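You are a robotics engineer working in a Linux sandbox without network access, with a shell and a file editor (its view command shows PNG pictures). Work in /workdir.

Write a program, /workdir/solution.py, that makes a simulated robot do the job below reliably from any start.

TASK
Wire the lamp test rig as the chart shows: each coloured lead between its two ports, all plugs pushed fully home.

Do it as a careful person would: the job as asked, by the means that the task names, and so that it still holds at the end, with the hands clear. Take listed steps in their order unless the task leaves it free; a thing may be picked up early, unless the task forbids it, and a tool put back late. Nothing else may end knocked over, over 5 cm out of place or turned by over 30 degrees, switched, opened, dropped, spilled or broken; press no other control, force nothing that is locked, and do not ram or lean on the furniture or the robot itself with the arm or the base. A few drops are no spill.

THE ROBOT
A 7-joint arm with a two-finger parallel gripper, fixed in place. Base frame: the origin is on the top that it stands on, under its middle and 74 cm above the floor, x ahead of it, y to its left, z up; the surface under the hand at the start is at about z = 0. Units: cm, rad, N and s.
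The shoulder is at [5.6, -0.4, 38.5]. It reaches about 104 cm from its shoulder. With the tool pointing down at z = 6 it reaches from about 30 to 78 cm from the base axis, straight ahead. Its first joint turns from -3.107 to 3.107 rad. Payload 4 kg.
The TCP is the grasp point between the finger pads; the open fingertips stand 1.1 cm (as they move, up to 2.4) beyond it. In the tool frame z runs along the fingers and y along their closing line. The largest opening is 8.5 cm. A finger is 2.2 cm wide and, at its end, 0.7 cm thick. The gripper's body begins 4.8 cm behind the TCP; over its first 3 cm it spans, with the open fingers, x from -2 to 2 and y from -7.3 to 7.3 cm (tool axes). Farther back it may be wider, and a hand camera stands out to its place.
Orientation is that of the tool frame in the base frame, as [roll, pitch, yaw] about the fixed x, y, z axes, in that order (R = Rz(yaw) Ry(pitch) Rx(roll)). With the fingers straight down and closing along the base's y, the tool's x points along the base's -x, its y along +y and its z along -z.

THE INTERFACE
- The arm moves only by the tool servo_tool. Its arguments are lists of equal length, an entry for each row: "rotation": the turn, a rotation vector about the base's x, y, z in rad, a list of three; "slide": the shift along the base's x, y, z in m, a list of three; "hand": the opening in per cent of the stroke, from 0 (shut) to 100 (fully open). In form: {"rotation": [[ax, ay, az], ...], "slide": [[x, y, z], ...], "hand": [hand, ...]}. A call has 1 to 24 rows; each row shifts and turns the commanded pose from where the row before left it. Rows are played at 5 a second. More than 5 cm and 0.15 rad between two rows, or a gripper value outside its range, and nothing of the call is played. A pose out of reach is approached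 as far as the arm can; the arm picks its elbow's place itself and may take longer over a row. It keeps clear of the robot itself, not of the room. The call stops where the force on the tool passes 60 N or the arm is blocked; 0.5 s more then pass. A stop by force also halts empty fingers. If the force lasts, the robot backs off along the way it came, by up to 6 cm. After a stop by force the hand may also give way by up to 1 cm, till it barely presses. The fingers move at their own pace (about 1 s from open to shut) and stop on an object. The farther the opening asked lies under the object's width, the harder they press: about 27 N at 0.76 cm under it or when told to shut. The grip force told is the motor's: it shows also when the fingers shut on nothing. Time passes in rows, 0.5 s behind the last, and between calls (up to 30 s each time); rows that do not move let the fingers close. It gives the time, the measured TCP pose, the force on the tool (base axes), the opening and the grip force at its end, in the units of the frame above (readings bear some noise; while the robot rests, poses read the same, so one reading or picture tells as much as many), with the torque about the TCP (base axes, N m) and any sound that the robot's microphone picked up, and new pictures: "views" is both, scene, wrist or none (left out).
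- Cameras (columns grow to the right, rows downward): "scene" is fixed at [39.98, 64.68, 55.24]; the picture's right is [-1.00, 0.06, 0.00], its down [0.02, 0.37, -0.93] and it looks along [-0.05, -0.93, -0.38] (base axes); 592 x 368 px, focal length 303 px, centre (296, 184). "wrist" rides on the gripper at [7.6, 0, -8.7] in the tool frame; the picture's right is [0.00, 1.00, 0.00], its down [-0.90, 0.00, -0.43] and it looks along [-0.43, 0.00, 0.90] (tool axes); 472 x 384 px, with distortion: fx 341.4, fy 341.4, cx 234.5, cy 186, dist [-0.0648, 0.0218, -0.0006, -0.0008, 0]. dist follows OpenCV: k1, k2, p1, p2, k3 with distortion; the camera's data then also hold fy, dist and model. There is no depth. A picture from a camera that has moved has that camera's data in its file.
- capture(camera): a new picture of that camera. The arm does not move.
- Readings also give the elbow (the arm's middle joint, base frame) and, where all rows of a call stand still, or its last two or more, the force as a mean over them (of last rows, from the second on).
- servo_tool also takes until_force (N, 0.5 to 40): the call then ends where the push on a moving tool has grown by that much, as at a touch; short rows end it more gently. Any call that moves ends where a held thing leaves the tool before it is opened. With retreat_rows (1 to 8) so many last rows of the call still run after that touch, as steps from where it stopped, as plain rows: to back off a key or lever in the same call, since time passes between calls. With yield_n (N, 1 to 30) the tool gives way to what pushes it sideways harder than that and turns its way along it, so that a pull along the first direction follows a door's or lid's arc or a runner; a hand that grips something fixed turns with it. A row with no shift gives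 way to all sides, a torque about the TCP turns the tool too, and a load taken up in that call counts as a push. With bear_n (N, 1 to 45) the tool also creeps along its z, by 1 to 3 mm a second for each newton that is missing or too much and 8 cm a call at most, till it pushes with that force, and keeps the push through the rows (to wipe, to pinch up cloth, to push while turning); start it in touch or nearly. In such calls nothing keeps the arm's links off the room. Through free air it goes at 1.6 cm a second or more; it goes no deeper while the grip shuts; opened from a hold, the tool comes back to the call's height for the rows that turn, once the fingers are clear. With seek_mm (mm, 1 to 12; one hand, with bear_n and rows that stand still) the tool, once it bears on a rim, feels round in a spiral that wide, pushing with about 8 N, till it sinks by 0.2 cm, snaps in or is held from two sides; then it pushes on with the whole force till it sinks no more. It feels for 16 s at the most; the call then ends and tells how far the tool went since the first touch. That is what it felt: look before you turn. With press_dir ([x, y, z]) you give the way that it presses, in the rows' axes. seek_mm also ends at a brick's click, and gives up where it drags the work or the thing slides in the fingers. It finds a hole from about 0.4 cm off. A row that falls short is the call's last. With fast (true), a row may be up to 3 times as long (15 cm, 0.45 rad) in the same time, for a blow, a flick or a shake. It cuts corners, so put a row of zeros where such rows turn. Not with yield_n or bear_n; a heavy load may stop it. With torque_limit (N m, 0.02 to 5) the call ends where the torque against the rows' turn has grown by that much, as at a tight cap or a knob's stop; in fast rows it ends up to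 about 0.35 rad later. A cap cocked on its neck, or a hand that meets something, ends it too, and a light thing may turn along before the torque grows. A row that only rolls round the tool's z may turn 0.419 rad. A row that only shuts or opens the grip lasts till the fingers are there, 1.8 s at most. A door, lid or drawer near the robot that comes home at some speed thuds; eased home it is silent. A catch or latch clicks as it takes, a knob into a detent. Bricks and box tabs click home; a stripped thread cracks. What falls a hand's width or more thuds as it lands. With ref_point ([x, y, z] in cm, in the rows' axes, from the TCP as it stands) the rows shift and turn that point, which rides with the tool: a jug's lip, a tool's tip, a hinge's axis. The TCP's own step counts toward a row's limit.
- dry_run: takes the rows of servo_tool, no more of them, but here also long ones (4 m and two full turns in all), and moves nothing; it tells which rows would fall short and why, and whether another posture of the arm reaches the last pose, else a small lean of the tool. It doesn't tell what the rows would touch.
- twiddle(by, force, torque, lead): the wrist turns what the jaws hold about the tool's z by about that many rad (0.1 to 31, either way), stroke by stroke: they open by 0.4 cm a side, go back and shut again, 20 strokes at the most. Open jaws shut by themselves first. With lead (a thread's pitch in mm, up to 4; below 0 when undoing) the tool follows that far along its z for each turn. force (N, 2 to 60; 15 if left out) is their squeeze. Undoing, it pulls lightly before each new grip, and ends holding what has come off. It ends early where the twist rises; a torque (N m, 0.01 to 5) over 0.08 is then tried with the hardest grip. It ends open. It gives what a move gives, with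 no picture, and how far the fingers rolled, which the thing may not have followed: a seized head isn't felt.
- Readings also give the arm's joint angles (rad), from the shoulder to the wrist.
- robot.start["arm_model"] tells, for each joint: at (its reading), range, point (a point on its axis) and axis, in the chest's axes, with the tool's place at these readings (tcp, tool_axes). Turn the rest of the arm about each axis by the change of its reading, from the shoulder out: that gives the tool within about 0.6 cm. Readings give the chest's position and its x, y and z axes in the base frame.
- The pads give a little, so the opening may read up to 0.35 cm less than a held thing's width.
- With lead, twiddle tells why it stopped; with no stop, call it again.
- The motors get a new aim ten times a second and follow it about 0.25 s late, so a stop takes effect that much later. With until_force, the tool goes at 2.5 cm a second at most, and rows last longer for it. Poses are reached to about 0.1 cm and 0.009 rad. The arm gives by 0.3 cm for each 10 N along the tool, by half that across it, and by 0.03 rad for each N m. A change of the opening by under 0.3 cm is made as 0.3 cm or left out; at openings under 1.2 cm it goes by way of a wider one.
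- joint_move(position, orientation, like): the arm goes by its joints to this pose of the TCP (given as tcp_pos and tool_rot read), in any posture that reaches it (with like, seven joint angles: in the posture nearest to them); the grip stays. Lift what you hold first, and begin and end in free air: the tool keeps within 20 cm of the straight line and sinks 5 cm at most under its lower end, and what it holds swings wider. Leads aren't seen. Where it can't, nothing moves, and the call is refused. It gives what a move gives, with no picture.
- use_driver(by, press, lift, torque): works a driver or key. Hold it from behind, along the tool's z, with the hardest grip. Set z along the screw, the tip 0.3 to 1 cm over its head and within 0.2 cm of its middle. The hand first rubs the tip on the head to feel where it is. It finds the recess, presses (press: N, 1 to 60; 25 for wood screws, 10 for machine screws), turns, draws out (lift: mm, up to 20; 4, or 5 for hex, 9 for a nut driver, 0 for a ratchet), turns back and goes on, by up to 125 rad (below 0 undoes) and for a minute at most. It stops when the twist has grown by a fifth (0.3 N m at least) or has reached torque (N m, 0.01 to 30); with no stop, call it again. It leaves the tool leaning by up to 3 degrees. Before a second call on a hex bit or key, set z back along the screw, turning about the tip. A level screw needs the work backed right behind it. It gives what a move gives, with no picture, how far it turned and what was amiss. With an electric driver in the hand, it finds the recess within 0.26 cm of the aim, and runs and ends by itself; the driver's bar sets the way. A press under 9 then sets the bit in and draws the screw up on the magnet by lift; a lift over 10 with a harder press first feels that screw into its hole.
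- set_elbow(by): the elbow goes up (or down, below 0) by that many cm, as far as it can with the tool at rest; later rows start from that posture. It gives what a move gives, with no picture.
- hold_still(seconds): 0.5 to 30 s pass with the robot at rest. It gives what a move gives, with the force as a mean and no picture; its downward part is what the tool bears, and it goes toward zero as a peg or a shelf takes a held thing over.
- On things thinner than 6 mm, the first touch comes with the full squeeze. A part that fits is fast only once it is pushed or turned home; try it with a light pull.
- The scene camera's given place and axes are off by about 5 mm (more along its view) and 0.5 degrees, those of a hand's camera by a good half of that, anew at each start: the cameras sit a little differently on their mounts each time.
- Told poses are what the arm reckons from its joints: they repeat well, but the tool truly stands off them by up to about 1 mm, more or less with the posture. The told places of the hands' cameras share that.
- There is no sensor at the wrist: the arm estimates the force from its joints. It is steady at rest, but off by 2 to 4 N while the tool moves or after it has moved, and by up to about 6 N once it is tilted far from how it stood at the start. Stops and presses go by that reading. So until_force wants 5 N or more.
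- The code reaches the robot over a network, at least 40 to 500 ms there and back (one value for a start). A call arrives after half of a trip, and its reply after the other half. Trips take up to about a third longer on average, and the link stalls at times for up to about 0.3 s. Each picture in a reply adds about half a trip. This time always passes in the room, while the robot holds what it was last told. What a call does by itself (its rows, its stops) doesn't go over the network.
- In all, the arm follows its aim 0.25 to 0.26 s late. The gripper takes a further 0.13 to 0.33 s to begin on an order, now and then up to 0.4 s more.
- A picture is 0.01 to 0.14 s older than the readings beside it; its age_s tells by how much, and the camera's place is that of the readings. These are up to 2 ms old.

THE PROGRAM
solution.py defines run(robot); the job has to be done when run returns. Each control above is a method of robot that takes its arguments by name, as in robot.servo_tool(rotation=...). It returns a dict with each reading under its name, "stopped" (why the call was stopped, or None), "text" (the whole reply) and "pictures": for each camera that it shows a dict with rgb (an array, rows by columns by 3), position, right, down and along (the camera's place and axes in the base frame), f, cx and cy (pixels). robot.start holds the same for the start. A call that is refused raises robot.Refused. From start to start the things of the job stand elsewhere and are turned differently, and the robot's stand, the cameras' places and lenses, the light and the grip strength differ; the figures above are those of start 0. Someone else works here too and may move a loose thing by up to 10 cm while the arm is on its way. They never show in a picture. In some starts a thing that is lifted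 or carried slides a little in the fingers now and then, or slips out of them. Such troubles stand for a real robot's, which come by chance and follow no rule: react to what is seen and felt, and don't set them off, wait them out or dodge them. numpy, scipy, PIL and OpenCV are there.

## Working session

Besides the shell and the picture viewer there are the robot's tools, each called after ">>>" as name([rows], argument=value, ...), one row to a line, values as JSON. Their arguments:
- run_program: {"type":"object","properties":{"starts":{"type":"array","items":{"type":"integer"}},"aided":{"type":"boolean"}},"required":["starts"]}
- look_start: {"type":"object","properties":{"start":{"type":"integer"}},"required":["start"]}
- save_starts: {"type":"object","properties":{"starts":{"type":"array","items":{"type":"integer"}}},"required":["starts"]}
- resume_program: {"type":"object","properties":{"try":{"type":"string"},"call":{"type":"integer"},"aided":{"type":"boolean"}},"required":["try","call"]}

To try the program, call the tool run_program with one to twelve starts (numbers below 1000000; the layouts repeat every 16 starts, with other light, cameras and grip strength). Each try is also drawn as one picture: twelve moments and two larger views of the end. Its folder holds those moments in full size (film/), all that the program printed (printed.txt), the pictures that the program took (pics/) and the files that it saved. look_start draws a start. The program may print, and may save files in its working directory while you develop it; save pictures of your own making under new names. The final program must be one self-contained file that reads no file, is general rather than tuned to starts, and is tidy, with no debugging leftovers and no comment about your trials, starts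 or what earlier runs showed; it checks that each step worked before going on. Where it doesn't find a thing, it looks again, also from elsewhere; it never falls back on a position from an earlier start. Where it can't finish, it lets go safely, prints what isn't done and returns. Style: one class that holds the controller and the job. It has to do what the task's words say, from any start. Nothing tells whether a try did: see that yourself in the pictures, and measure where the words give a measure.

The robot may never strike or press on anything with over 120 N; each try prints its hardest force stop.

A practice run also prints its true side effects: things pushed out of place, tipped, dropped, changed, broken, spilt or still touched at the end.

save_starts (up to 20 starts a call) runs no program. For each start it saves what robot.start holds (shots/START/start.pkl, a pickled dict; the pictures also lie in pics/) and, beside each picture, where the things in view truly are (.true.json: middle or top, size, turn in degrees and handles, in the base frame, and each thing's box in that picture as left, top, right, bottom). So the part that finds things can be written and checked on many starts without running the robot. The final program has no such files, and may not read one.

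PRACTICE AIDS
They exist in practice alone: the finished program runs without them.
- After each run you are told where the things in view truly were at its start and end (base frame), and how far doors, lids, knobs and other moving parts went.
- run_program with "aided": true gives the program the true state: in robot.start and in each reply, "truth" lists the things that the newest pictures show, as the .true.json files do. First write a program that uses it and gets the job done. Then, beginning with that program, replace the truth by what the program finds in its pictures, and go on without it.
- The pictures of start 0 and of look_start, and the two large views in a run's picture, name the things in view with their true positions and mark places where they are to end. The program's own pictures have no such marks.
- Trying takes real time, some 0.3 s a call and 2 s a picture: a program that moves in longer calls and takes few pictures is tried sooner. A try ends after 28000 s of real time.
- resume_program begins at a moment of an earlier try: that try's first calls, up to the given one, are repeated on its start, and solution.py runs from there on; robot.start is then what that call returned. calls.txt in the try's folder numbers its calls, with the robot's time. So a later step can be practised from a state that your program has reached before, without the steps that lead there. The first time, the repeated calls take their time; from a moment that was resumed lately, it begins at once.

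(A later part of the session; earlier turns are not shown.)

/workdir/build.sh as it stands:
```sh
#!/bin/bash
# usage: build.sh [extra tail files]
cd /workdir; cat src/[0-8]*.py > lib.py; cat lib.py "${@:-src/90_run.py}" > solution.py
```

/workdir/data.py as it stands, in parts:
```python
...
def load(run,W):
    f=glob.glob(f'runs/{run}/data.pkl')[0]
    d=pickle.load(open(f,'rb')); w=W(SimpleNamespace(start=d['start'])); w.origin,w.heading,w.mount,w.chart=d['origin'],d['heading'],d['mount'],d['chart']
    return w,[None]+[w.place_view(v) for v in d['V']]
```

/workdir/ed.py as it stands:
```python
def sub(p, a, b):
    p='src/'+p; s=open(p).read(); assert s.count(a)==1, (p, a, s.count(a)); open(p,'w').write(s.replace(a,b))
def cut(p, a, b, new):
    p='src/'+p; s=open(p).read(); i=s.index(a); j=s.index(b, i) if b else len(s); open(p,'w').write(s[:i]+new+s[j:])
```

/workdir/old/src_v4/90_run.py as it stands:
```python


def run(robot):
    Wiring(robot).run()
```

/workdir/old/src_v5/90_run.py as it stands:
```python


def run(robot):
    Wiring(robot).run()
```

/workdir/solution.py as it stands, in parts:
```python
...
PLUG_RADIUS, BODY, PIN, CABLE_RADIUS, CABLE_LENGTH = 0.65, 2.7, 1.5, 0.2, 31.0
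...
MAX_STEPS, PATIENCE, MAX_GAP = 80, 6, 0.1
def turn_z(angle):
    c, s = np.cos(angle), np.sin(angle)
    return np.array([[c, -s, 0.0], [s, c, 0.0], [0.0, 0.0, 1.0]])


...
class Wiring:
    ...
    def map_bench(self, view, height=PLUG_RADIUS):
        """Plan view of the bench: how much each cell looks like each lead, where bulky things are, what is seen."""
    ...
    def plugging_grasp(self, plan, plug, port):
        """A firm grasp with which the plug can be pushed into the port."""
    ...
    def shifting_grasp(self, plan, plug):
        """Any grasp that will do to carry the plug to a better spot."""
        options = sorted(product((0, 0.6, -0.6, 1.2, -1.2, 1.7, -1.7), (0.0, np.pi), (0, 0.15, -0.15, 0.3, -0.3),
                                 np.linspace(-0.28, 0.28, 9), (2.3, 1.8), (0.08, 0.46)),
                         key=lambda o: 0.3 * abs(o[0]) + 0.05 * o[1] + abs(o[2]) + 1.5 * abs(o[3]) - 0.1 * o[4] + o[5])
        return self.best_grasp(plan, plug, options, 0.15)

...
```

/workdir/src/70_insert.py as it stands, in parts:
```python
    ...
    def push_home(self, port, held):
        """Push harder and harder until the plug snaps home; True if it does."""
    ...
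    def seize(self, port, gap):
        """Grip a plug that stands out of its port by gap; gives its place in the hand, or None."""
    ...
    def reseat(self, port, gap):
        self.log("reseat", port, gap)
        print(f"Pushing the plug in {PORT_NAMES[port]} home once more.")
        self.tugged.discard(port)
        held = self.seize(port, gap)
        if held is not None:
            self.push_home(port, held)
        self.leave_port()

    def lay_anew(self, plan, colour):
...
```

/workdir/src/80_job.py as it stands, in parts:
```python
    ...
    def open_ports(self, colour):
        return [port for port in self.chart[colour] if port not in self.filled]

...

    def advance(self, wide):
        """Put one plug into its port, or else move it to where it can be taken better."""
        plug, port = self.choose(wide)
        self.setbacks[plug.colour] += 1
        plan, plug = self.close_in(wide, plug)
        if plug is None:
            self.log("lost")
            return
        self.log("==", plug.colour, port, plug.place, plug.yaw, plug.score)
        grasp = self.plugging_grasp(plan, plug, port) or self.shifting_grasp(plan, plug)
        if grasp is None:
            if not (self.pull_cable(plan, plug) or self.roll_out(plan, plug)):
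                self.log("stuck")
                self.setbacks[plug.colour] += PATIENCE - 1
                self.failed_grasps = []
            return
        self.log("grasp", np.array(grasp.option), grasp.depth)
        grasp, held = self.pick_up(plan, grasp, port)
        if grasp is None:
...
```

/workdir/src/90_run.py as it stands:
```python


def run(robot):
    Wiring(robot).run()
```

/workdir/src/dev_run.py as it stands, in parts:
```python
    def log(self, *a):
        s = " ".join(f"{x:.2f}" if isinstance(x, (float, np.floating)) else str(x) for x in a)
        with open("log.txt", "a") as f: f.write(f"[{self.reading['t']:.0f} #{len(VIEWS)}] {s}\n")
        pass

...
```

```bash
cd /workdir && python - <<'E'
from ed import *
sub('70_insert.py','''        self.tugged.discard(port)
        held = self.seize(port, gap)
        if held is not None:
            self.push_home(port, held)
''','''        held = self.seize(port, gap)
        if held is not None:
            self.push_home(port, held)
            self.tugged.discard(port)
''')
sub('80_job.py','''    def advance(self, wide):
''','''    def pinned(self, plan, plug):
        """Whether the cable of another wired lead lies across a plug, so that lifting the plug would tug at it."""
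        offset = (plan.cells - plug.place) @ turn_z(plug.yaw)
        front = (abs(offset[..., 0] + 0.3) < 0.9) & (abs(offset[..., 1]) < PLUG_RADIUS)
        return any(plan.colours[lead][front].mean() > 0.15 for lead in set(self.filled.values()) - {plug.colour})

    def advance(self, wide):
''')
sub('80_job.py','''        grasp = self.plugging_grasp(plan, plug, port) or self.shifting_grasp(plan, plug)
''','''        if len(self.open_ports(plug.colour)) == 1 and self.pinned(plan, plug):
            self.log("pinned")
            self.setbacks[plug.colour] = PATIENCE
            return
        grasp = self.plugging_grasp(plan, plug, port) or self.shifting_grasp(plan, plug)
''')
E
./build.sh src/dev_run.py && cat > t_pin.py <<'E'
from solution import *; from data import *
import sys,re,glob
n=0; low=0
for f in sorted(glob.glob('runs/0[34]*/log.txt')):
    if int(f[5:8])<33 or int(f[5:8]) in (35,37,38): continue
    run=f.split('/')[1]; L=open(f).read().splitlines(); w=None
    for i,l in enumerate(L):
        m=re.search(r'#(\d+)\] == (\w+) (\d+) \[(.*?)\] (\S+)',l)
        if not m: continue
        if w is None: w,V=load(run,Wiring)
        v=V[int(m.group(1))]; w.filled=v.filled; col=m.group(2)
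        leads=set(w.filled.values())-{col}
        if not leads or col not in w.filled.values(): continue
        plan=w.map_bench(v); place=np.array([float(x) for x in m.group(4).split()]); yaw=float(m.group(5))
        off=(plan.cells-place)@turn_z(yaw); front=(abs(off[...,0]+0.3)<0.9)&(abs(off[...,1])<PLUG_RADIUS)
        s,c=max((plan.colours[c][front].mean(),c) for c in leads); n+=1
        if s>0.06: print(run[4:],m.group(1),col,place[:2].round(),c,'%.2f'%s,L[i+1].split()[2])
print(n)
E
python t_pin.py
```

```text
start108 63 red [10.  9.] blue 0.20 pull
start109 46 red [12.  9.] yellow 0.36 grasp
start113 54 red [12.  9.] yellow 0.22 pull
start129 59 red [12.  9.] yellow 0.24 pull
start129 95 yellow [ 7. -2.] blue 0.24 pull
start131 52 red [12.  9.] yellow 0.36 grasp
start135 56 red [16. -3.] yellow 0.29 grasp
start156 70 red [10. 12.] blue 0.21 pull
start132 57 red [11.  9.] yellow 0.34 pull
start184 68 red [11.  8.] blue 0.33 pull
start184 70 red [11.  8.] blue 0.25 pull
start184 72 red [11.  8.] blue 0.25 pull
start184 74 red [11.  8.] blue 0.25 pull
start184 76 red [11.  8.] blue 0.23 pull
start184 78 red [11.  8.] blue 0.17 pull
start200 48 red [11.  9.] blue 0.24 pull
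start200 50 red [11.  9.] blue 0.25 pull
start200 52 red [11.  8.] blue 0.27 pull
start200 54 red [11.  8.] blue 0.30 pull
start200 56 red [11.  8.] blue 0.27 pull
start200 58 red [11.  8.] blue 0.26 pull
start209 56 red [13.  3.] blue 0.24 pull
start209 60 red [13.  0.] blue 0.10 grasp
start211 50 red [11.  9.] yellow 0.34 grasp
start218 52 red [11.  9.] yellow 0.35 grasp
start218 65 green [ 17. -13.] red 0.09 grasp
start220 53 red [11.  8.] blue 0.33 stuck
start225 50 red [12.  8.] yellow 0.15 stuck
start232 65 red [11.  9.] blue 0.45 stuck
start309 49 red [11.  8.] yellow 0.35 grasp
start309 55 red [11. -5.] yellow 0.09 pull
start325 49 red [12.  9.] yellow 0.34 grasp
start332 60 red [11.  9.] blue 0.22 stuck
253
```

>>> run_program(starts=[341,357,339,346,349,344])

```text
start 341: the program ran to its end; ended at 985 s after 406 calls; force stops 0; side effects: none; picture: runs/043_start341/film.png
truly, at the start (base frame, cm): red test lead middle [59.0, -14.2, 0.3]; red banana plug middle [59.0, -32.4, 0.7], turned 12.0 degrees; red banana plug middle [59.0, 3.9, 0.7], turned 6.0 degrees; yellow test lead middle [52.6, -13.7, 0.3]; yellow banana plug middle [52.9, -31.8, 0.7], turned -170.0 degrees; yellow banana plug middle [52.2, 4.4, 0.7], turned -32.0 degrees; green test lead middle [66.9, -12.9, 0.3]; green banana plug middle [66.6, -31.0, 0.7], turned -23.0 degrees; green banana plug middle [67.1, 5.3, 0.7], turned -53.0 degrees; blue test lead middle [55.9, -18.0, 0.3]; blue banana plug middle [55.9, -36.2, 0.7], turned 150.0 degrees; blue banana plug middle [55.9, 0.1, 0.7], turned 179.0 degrees; black test lead middle [63.1, -17.2, 0.3]; black banana plug middle [63.1, -35.4, 0.7], turned -23.0 degrees; black banana plug middle [63.2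, 0.9, 0.7], turned -52.0 degrees; address label middle [40.5, -52.5, 7.5], turned 90.0 degrees
truly, at the end (base frame, cm): red test lead middle [59.2, -30.9, 2.5]; yellow test lead middle [58.0, -13.2, 2.2]; yellow banana plug middle [49.5, -22.7, 4.2], turned -108.0 degrees; yellow banana plug middle [49.5, -9.3, 4.2], turned -87.0 degrees; green test lead middle [59.2, -3.3, 2.3]; green banana plug middle [49.5, -5.1, 4.2], turned 53.0 degrees; green banana plug middle [49.5, -0.5, 4.2], turned -66.0 degrees; blue test lead middle [56.5, -8.8, 2.5]; blue banana plug middle [49.5, -18.1, 4.2], turned 81.0 degrees; blue banana plug middle [49.5, 3.7, 4.2], turned 90.0 degrees; black test lead middle [58.3, -22.8, 2.6]; black banana plug middle [49.5, -13.9, 4.2], turned 36.0 degrees; wiring chart middle [25.2, -18.1, 15.4], turned 88.0 degrees
The free end of the red lead cannot be taken; laying the lead anew.
Done: all leads are wired as the chart shows, and all plugs are home.

start 357: the program ran to its end; ended at 1138 s after 408 calls; force stops 0; side effects: none; picture: runs/043_start357/film.png
truly, at the start (base frame, cm): red test lead middle [59.0, -14.2, 0.3]; red banana plug middle [59.0, -32.4, 0.7], turned 12.0 degrees; red banana plug middle [59.0, 3.9, 0.7], turned 6.0 degrees; yellow test lead middle [52.6, -13.7, 0.3]; yellow banana plug middle [52.9, -31.8, 0.7], turned -170.0 degrees; yellow banana plug middle [52.3, 4.4, 0.7], turned -32.0 degrees; green test lead middle [66.9, -12.9, 0.3]; green banana plug middle [66.7, -31.0, 0.7], turned -23.0 degrees; green banana plug middle [67.2, 5.3, 0.7], turned -53.0 degrees; blue test lead middle [55.9, -18.0, 0.3]; blue banana plug middle [55.9, -36.2, 0.7], turned 150.0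 degrees; blue banana plug middle [55.9, 0.1, 0.7], turned 179.0 degrees; black test lead middle [63.2, -17.2, 0.3]; black banana plug middle [63.1, -35.4, 0.7], turned -23.0 degrees; black banana plug middle [63.2, 0.9, 0.7], turned -52.0 degrees; wiring chart middle [25.3, -18.1, 15.4], turned 88.0 degrees
truly, at the end (base frame, cm): red test lead middle [59.2, -30.6, 2.5]; red banana plug middle [49.5, -35.7, 4.2], turned 90.0 degrees; red banana plug middle [49.6, -26.9, 4.2], turned 90.0 degrees; yellow test lead middle [58.1, -13.3, 2.3]; yellow banana plug middle [49.5, -22.7, 4.2], turned -118.0 degrees; yellow banana plug middle [49.6, -9.3, 4.2], turned -83.0 degrees; green test lead middle [59.2, -3.4, 2.3]; green banana plug middle [49.6, -5.1, 4.2], turned -55.0 degrees; green banana plug middle [49.6, -0.5, 4.2], turned 90.0 degrees; blue test lead middle [56.5, -8.8, 2.5]; blue banana plug middle [49.6, -18.1, 4.2], turned -88.0 degrees; blue banana plug middle [49.6, 3.7, 4.2], turned 90.0 degrees; black test lead middle [58.4, -22.8, 2.5]; black banana plug middle [49.5, -31.5, 4.2], turned 46.0 degrees; black banana plug middle [49.6, -13.9, 4.2], turned 71.0 degrees; wiring chart middle [25.3, -18.1, 15.4], turned 88.0 degrees
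The free end of the red lead cannot be taken; laying the lead anew.
Done: all leads are wired as the chart shows, and all plugs are home.

start 339: the program ran to its end; ended at 1259 s after 440 calls; force stops 0; side effects: none; picture: runs/043_start339/film.png
truly, at the start (base frame, cm): red test lead middle [16.4, 60.0, 0.3]; red banana plug middle [29.2, 47.1, 0.7], turned 57.0 degrees; red banana plug middle [3.5, 72.8, 0.7], turned 51.0 degrees; yellow test lead middle [14.7, 52.6, 0.3]; yellow banana plug middle [27.4, 39.6, 0.7], turned -126.0 degrees; yellow banana plug middle [2.0, 65.6, 0.7], turned 11.0 degrees; green test lead middle [21.8, 65.9, 0.3]; green banana plug middle [34.5, 52.9, 0.7], turned 22.0 degrees; green banana plug middle [9.1, 78.9, 0.7], turned -8.0 degrees; blue test lead middle [16.9, 55.1, 0.3]; blue banana plug middle [29.7, 42.3, 0.7], turned -165.0 degrees; blue banana plug middle [4.0, 67.9, 0.7], turned -136.0 degrees; black test lead middle [22.8, 59.4, 0.3]; black banana plug middle [35.4, 46.4, 0.7], turned 21.0 degrees; black banana plug middle [10.2, 72.5, 0.7], turned -8.0 degrees; wiring chart middle [-10.2, 34.9, 15.4], turned 143.0 degrees
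truly, at the end (base frame, cm): red test lead middle [29.2, 47.1, 2.2]; red banana plug middle [24.9, 38.1, 4.2], turned -45.0 degrees; red banana plug middle [18.7, 44.3, 4.2], turned 135.0 degrees; yellow test lead middle [15.0, 60.0, 2.3]; yellow banana plug middle [15.7, 47.3, 4.2], turned -48.0 degrees; yellow banana plug middle [6.2, 56.8, 4.2], turned 102.0 degrees; green test lead middle [8.8, 67.8, 2.3]; green banana plug middle [3.3, 59.7, 4.2], turned 111.0 degrees; green banana plug middle [0.0, 63.0, 4.2], turned 89.0 degrees; blue test lead middle [10.8, 62.1, 2.4]; blue banana plug middle [12.5, 50.5, 4.2], turned -95.0 degrees; blue banana plug middle [-2.9, 65.9, 4.2], turned 135.0 degrees; black test lead middle [22.0, 53.3, 2.3]; black banana plug middle [21.9, 41.1, 4.2], turned -62.0 degrees; black banana plug middle [9.5, 53.5, 4.2], turned 119.0 degrees; wiring chart middle [-10.2, 34.9, 15.4], turned 143.0 degrees
The free end of the red lead cannot be taken; laying the lead anew.
Done: all leads are wired as the chart shows, and all plugs are home.

start 346: the program ran to its end; ended at 1163 s after 424 calls; force stops 0; side effects: none; picture: runs/043_start346/film.png
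truly, at the start (base frame, cm): red test lead middle [14.2, 59.0, 0.3]; red banana plug middle [32.3, 59.0, 0.7], turned 102.0 degrees; red banana plug middle [-3.9, 59.0, 0.7], turned 96.0 degrees; yellow test lead middle [14.6, 51.9, 0.3]; yellow banana plug middle [32.7, 52.9, 0.7], turned -77.0 degrees; yellow banana plug middle [-3.6, 50.9, 0.7], turned 60.0 degrees; green test lead middle [11.7, 66.2, 0.3]; green banana plug middle [29.8, 66.2, 0.7], turned 67.0 degrees; green banana plug middle [-6.5, 66.2, 0.7], turned 38.0 degrees; blue test lead middle [16.1, 55.8, 0.3]; blue banana plug middle [34.3, 56.0, 0.7], turned -78.0 degrees; blue banana plug middle [-2.0, 55.6, 0.7], turned -79.0 degrees; black test lead middle [19.3, 63.6, 0.3]; black banana plug middle [37.4, 63.8, 0.7], turned 68.0 degrees; black banana plug middle [1.1, 63.3, 0.7], turned 39.0 degrees; wiring chart middle [23.3, 25.1, 15.4], turned -176.0 degrees
truly, at the end (base frame, cm): red test lead middle [31.4, 59.2, 2.3]; red banana plug middle [35.7, 49.6, 4.2], turned -180.0 degrees; red banana plug middle [26.9, 49.6, 4.2], turned -179.0 degrees; yellow test lead middle [13.3, 58.0, 2.1]; yellow banana plug middle [22.7, 49.6, 4.2], turned -4.0 degrees; yellow banana plug middle [9.3, 49.6, 4.2], turned 32.0 degrees; green test lead middle [3.3, 59.2, 2.3]; green banana plug middle [5.1, 49.5, 4.2], turned -177.0 degrees; green banana plug middle [0.5, 49.6, 4.2], turned 105.0 degrees; blue test lead middle [8.9, 56.3, 2.4]; blue banana plug middle [18.1, 49.6, 4.2], turned -6.0 degrees; blue banana plug middle [-3.7, 49.6, 4.2], turned 180.0 degrees; black test lead middle [22.8, 58.4, 2.5]; black banana plug middle [31.5, 49.6, 4.2], turned 157.0 degrees; black banana plug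 middle [13.9, 49.6, 4.2], turned 43.0 degrees; wiring chart middle [23.3, 25.1, 15.4], turned -176.0 degrees
The lead has slipped from the fingers.
Pushing the plug in resistor + home once more.
The free end of the red lead cannot be taken; laying the lead anew.
Done: all leads are wired as the chart shows, and all plugs are home.

start 349: the program ran to its end; ended at 1056 s after 398 calls; force stops 0; side effects: none; picture: runs/043_start349/film.png
truly, at the start (base frame, cm): red test lead middle [54.0, 30.8, 0.3]; red banana plug middle [54.0, 12.6, 0.7], turned 12.0 degrees; red banana plug middle [54.0, 48.9, 0.7], turned 6.0 degrees; yellow test lead middle [47.6, 28.5, 0.3]; yellow banana plug middle [47.5, 10.4, 0.7], turned -171.0 degrees; yellow banana plug middle [47.6, 46.7, 0.7], turned -33.0 degrees; green test lead middle [61.3, 33.1, 0.3]; green banana plug middle [61.3, 15.0, 0.7], turned -23.0 degrees; green banana plug middle [61.3, 51.3, 0.7], turned -52.0 degrees; blue test lead middle [50.9, 26.4, 0.3]; blue banana plug middle [50.9, 8.2, 0.7], turned -169.0 degrees; blue banana plug middle [50.9, 44.5, 0.7], turned -170.0 degrees; black test lead middle [57.8, 29.3, 0.3]; black banana plug middle [58.3, 11.2, 0.7], turned -21.0 degrees; black banana plug middle [57.3, 47.5, 0.7], turned -50.0 degrees; address label middle [35.5, -7.5, 7.5], turned 90.0 degrees
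truly, at the end (base frame, cm): red test lead middle [54.1, 13.5, 2.3]; red banana plug middle [44.6, 9.3, 4.2], turned 90.0 degrees; red banana plug middle [44.6, 18.1, 4.2], turned 90.0 degrees; yellow test lead middle [53.1, 31.8, 2.4]; yellow banana plug middle [44.6, 22.3, 4.2], turned -92.0 degrees; yellow banana plug middle [44.6, 35.7, 4.2], turned 78.0 degrees; green test lead middle [54.2, 41.7, 2.3]; green banana plug middle [44.6, 39.9, 4.2], turned -123.0 degrees; green banana plug middle [44.6, 44.5, 4.2], turned 73.0 degrees; blue test lead middle [51.6, 36.3, 2.5]; blue banana plug middle [44.6, 26.9, 4.2], turned -95.0 degrees; blue banana plug middle [44.6, 48.7, 4.2], turned 90.0 degrees; black test lead middle [53.4, 22.2, 2.5]; black banana plug middle [44.6, 13.5, 4.2], turned 71.0 degrees; black banana plug middle [44.6, 31.1, 4.2], turned 95.0 degrees; wiring chart middle [19.9, 32.0, 15.4], turned 85.0 degrees
The free end of the red lead cannot be taken; laying the lead anew.
Done: all leads are wired as the chart shows, and all plugs are home.

start 344: the program ran to its end; ended at 1008 s after 379 calls; force stops 0; side effects: none; picture: runs/043_start344/film.png
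truly, at the start (base frame, cm): red test lead middle [15.7, 60.9, 0.3]; red banana plug middle [28.6, 48.1, 0.7], turned 45.0 degrees; red banana plug middle [2.8, 73.6, 0.7], turned 44.0 degrees; yellow test lead middle [14.1, 52.3, 0.3]; yellow banana plug middle [27.0, 39.5, 0.7], turned -126.0 degrees; yellow banana plug middle [1.2, 65.1, 0.7], turned 12.0 degrees; green test lead middle [21.2, 66.6, 0.3]; green banana plug middle [33.9, 53.7, 0.7], turned 22.0 degrees; green banana plug middle [8.5, 79.6, 0.7], turned -7.0 degrees; blue test lead middle [19.5, 55.2, 0.3]; blue banana plug middle [32.4, 42.4, 0.7], turned -115.0 degrees; blue banana plug middle [6.6, 68.0, 0.7], turned -124.0 degrees; black test lead middle [19.6, 62.2, 0.3]; black banana plug middle [32.6, 49.6, 0.7], turned 23.0 degrees; black banana plug middle [6.6, 74.9, 0.7], turned -6.0 degrees; wiring chart middle [-8.4, 36.2, 15.4], turned 139.0 degrees
truly, at the end (base frame, cm): red test lead middle [25.8, 49.2, 3.1]; red banana plug middle [24.9, 38.1, 4.2], turned -51.0 degrees; red banana plug middle [18.7, 44.3, 4.2], turned 179.0 degrees; yellow test lead middle [16.7, 55.4, 4.0]; yellow banana plug middle [15.7, 47.3, 4.2], turned -48.0 degrees; yellow banana plug middle [6.3, 56.7, 4.2], turned 152.0 degrees; green test lead middle [8.8, 67.8, 2.3]; green banana plug middle [3.3, 59.7, 4.2], turned -19.0 degrees; green banana plug middle [0.0, 63.0, 4.2], turned -28.0 degrees; blue test lead middle [10.9, 62.3, 2.6]; blue banana plug middle [12.5, 50.5, 4.2], turned -62.0 degrees; blue banana plug middle [-2.9, 65.9, 4.2], turned 134.0 degrees; black test lead middle [22.6, 52.7, 2.6]; black banana plug middle [21.9, 41.1, 4.2], turned 132.0 degrees; black banana plug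 middle [9.5, 53.5, 4.2], turned 128.0 degrees; wiring chart middle [-8.4, 36.2, 15.4], turned 139.0 degrees
Done: all leads are wired as the chart shows, and all plugs are home.
```

```bash
cd /workdir && python sm.py '043_*' | cut -c1-200; python final.py && cp solution.py old/final_044.py && rm -rf old/src_v6 && cp -r src old/src_v6 && grep -c "self.log" solution.py; python -c "import solution"
```

```text
043_start339 home [-1.37 -0.02 -0.01] [0.03 0.03 0.04] margin 0.87 yel3 
  #17 yel6(4,18,-1.1;0.89) park yel6 blu4 blu9 red0 bla5 bla1 
  #52 red2(11,9,-1.4;0.77) pinned anew red 0 park red0 
  #60 red2(17,6,-1.3;0.86) stop(F 3,-11,4.1) OK 
  #65 gre8(19,20,-1.6;0.87) pull 
  #67 gre8(15,14,-2.2;0.87) park gre8 
  #75 gre7(19,-11,1.8;0.88) OK gaps {3: -0.0, 6: -0.0, 4: -0.0, 9: 0.03 
  filled 10 t=1259
043_start341 home [-1.38 -0.01  0.01] [0.02 0.03 0.04] margin 0.89 yel6 
  #16 yel3(3,-18,1.0;0.85) park yel3 blu4 blu9 red0 bla5 bla1 
  #49 red2(11,9,-1.4;0.78) pinned anew red 0 park red0 red2 gre8 
  #70 gre7(18,-12,1.7;0.87) OK gaps {6: -0.03, 3: -0.0, 4: -0.06, 9: -0 
  filled 10 t=985
043_start344 home [-1.43  0.   -0.  ] [0.04 0.03 0.05] margin 0.79 yel3 
  #17 yel6(3,18,-1.0;0.88) park yel6 blu4 blu9 red0 bla5 bla1 red2 
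  #55 gre8(19,21,-1.5;0.87) pull 
  #57 gre8(15,14,-2.2;0.87) park gre8 
  #65 gre7(19,-11,1.8;0.87) OK gaps {3: -0.03, 6: -0.06, 4: -0.03, 9: - 
  filled 10 t=1008
043_start346 home [-1.42 -0.02  0.03] [0.04 0.04 0.03] margin 0.98 yel3 
  #16 yel6(2,20,-1.1;0.87) pull 
  #18 yel6(9,14,-0.8;0.83) MISS stop( the held thing left th 2,7,4.7) dropped [ 1.56  6.65  4.7  -0.01  0.05   gaps {6: 0.6} reseat 6 0.60 OK gaps {6: -0.0} blu4 blu9 red0 bla5 bla1 
  #52 red2(11,9,-1.3;0.78) pinned anew red 0 park red0 red2 gre8 
  #70 gre7(18,-12,1.7;0.87) OK gaps {3: -0.0, 6: -0.03, 4: -0.0, 9: -0. 
  filled 10 t=1163
043_start349 home [-1.42 -0.03  0.  ] [0.05 0.03 0.04] margin 1.02 yel3 
  #16 yel6(4,19,-1.2;0.89) park yel6 blu4 blu9 red0 bla5 bla1 
  #50 red2(11,9,-1.4;0.77) pinned anew red 0 park red0 red2 gre8 
  #68 gre7(18,-12,1.7;0.88) OK gaps {3: -0.03, 6: -0.03, 4: -0.03, 9: - 
  filled 10 t=1056
043_start357 home [-1.45 -0.03 -0.04] [0.02 0.03 0.03] margin 0.9 yel6 
  #16 yel3(3,-18,1.1;0.86) park yel3 blu4 blu9 red0 bla5 bla1 
  #49 red2(11,9,-1.4;0.77) pinned anew red 0 park red0 
  #60 red2(18,7,-1.3;0.86) stop(F 3,-11,4.2) OK gre8 
  #70 gre7(18,-12,1.7;0.86) stop(F 3,11,3.8) OK gaps {6: -0.0, 3: -0.0, 4: -0.03, 9: -0. 
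  filled 10 t=1138
1255 lines; longest 129
0
```

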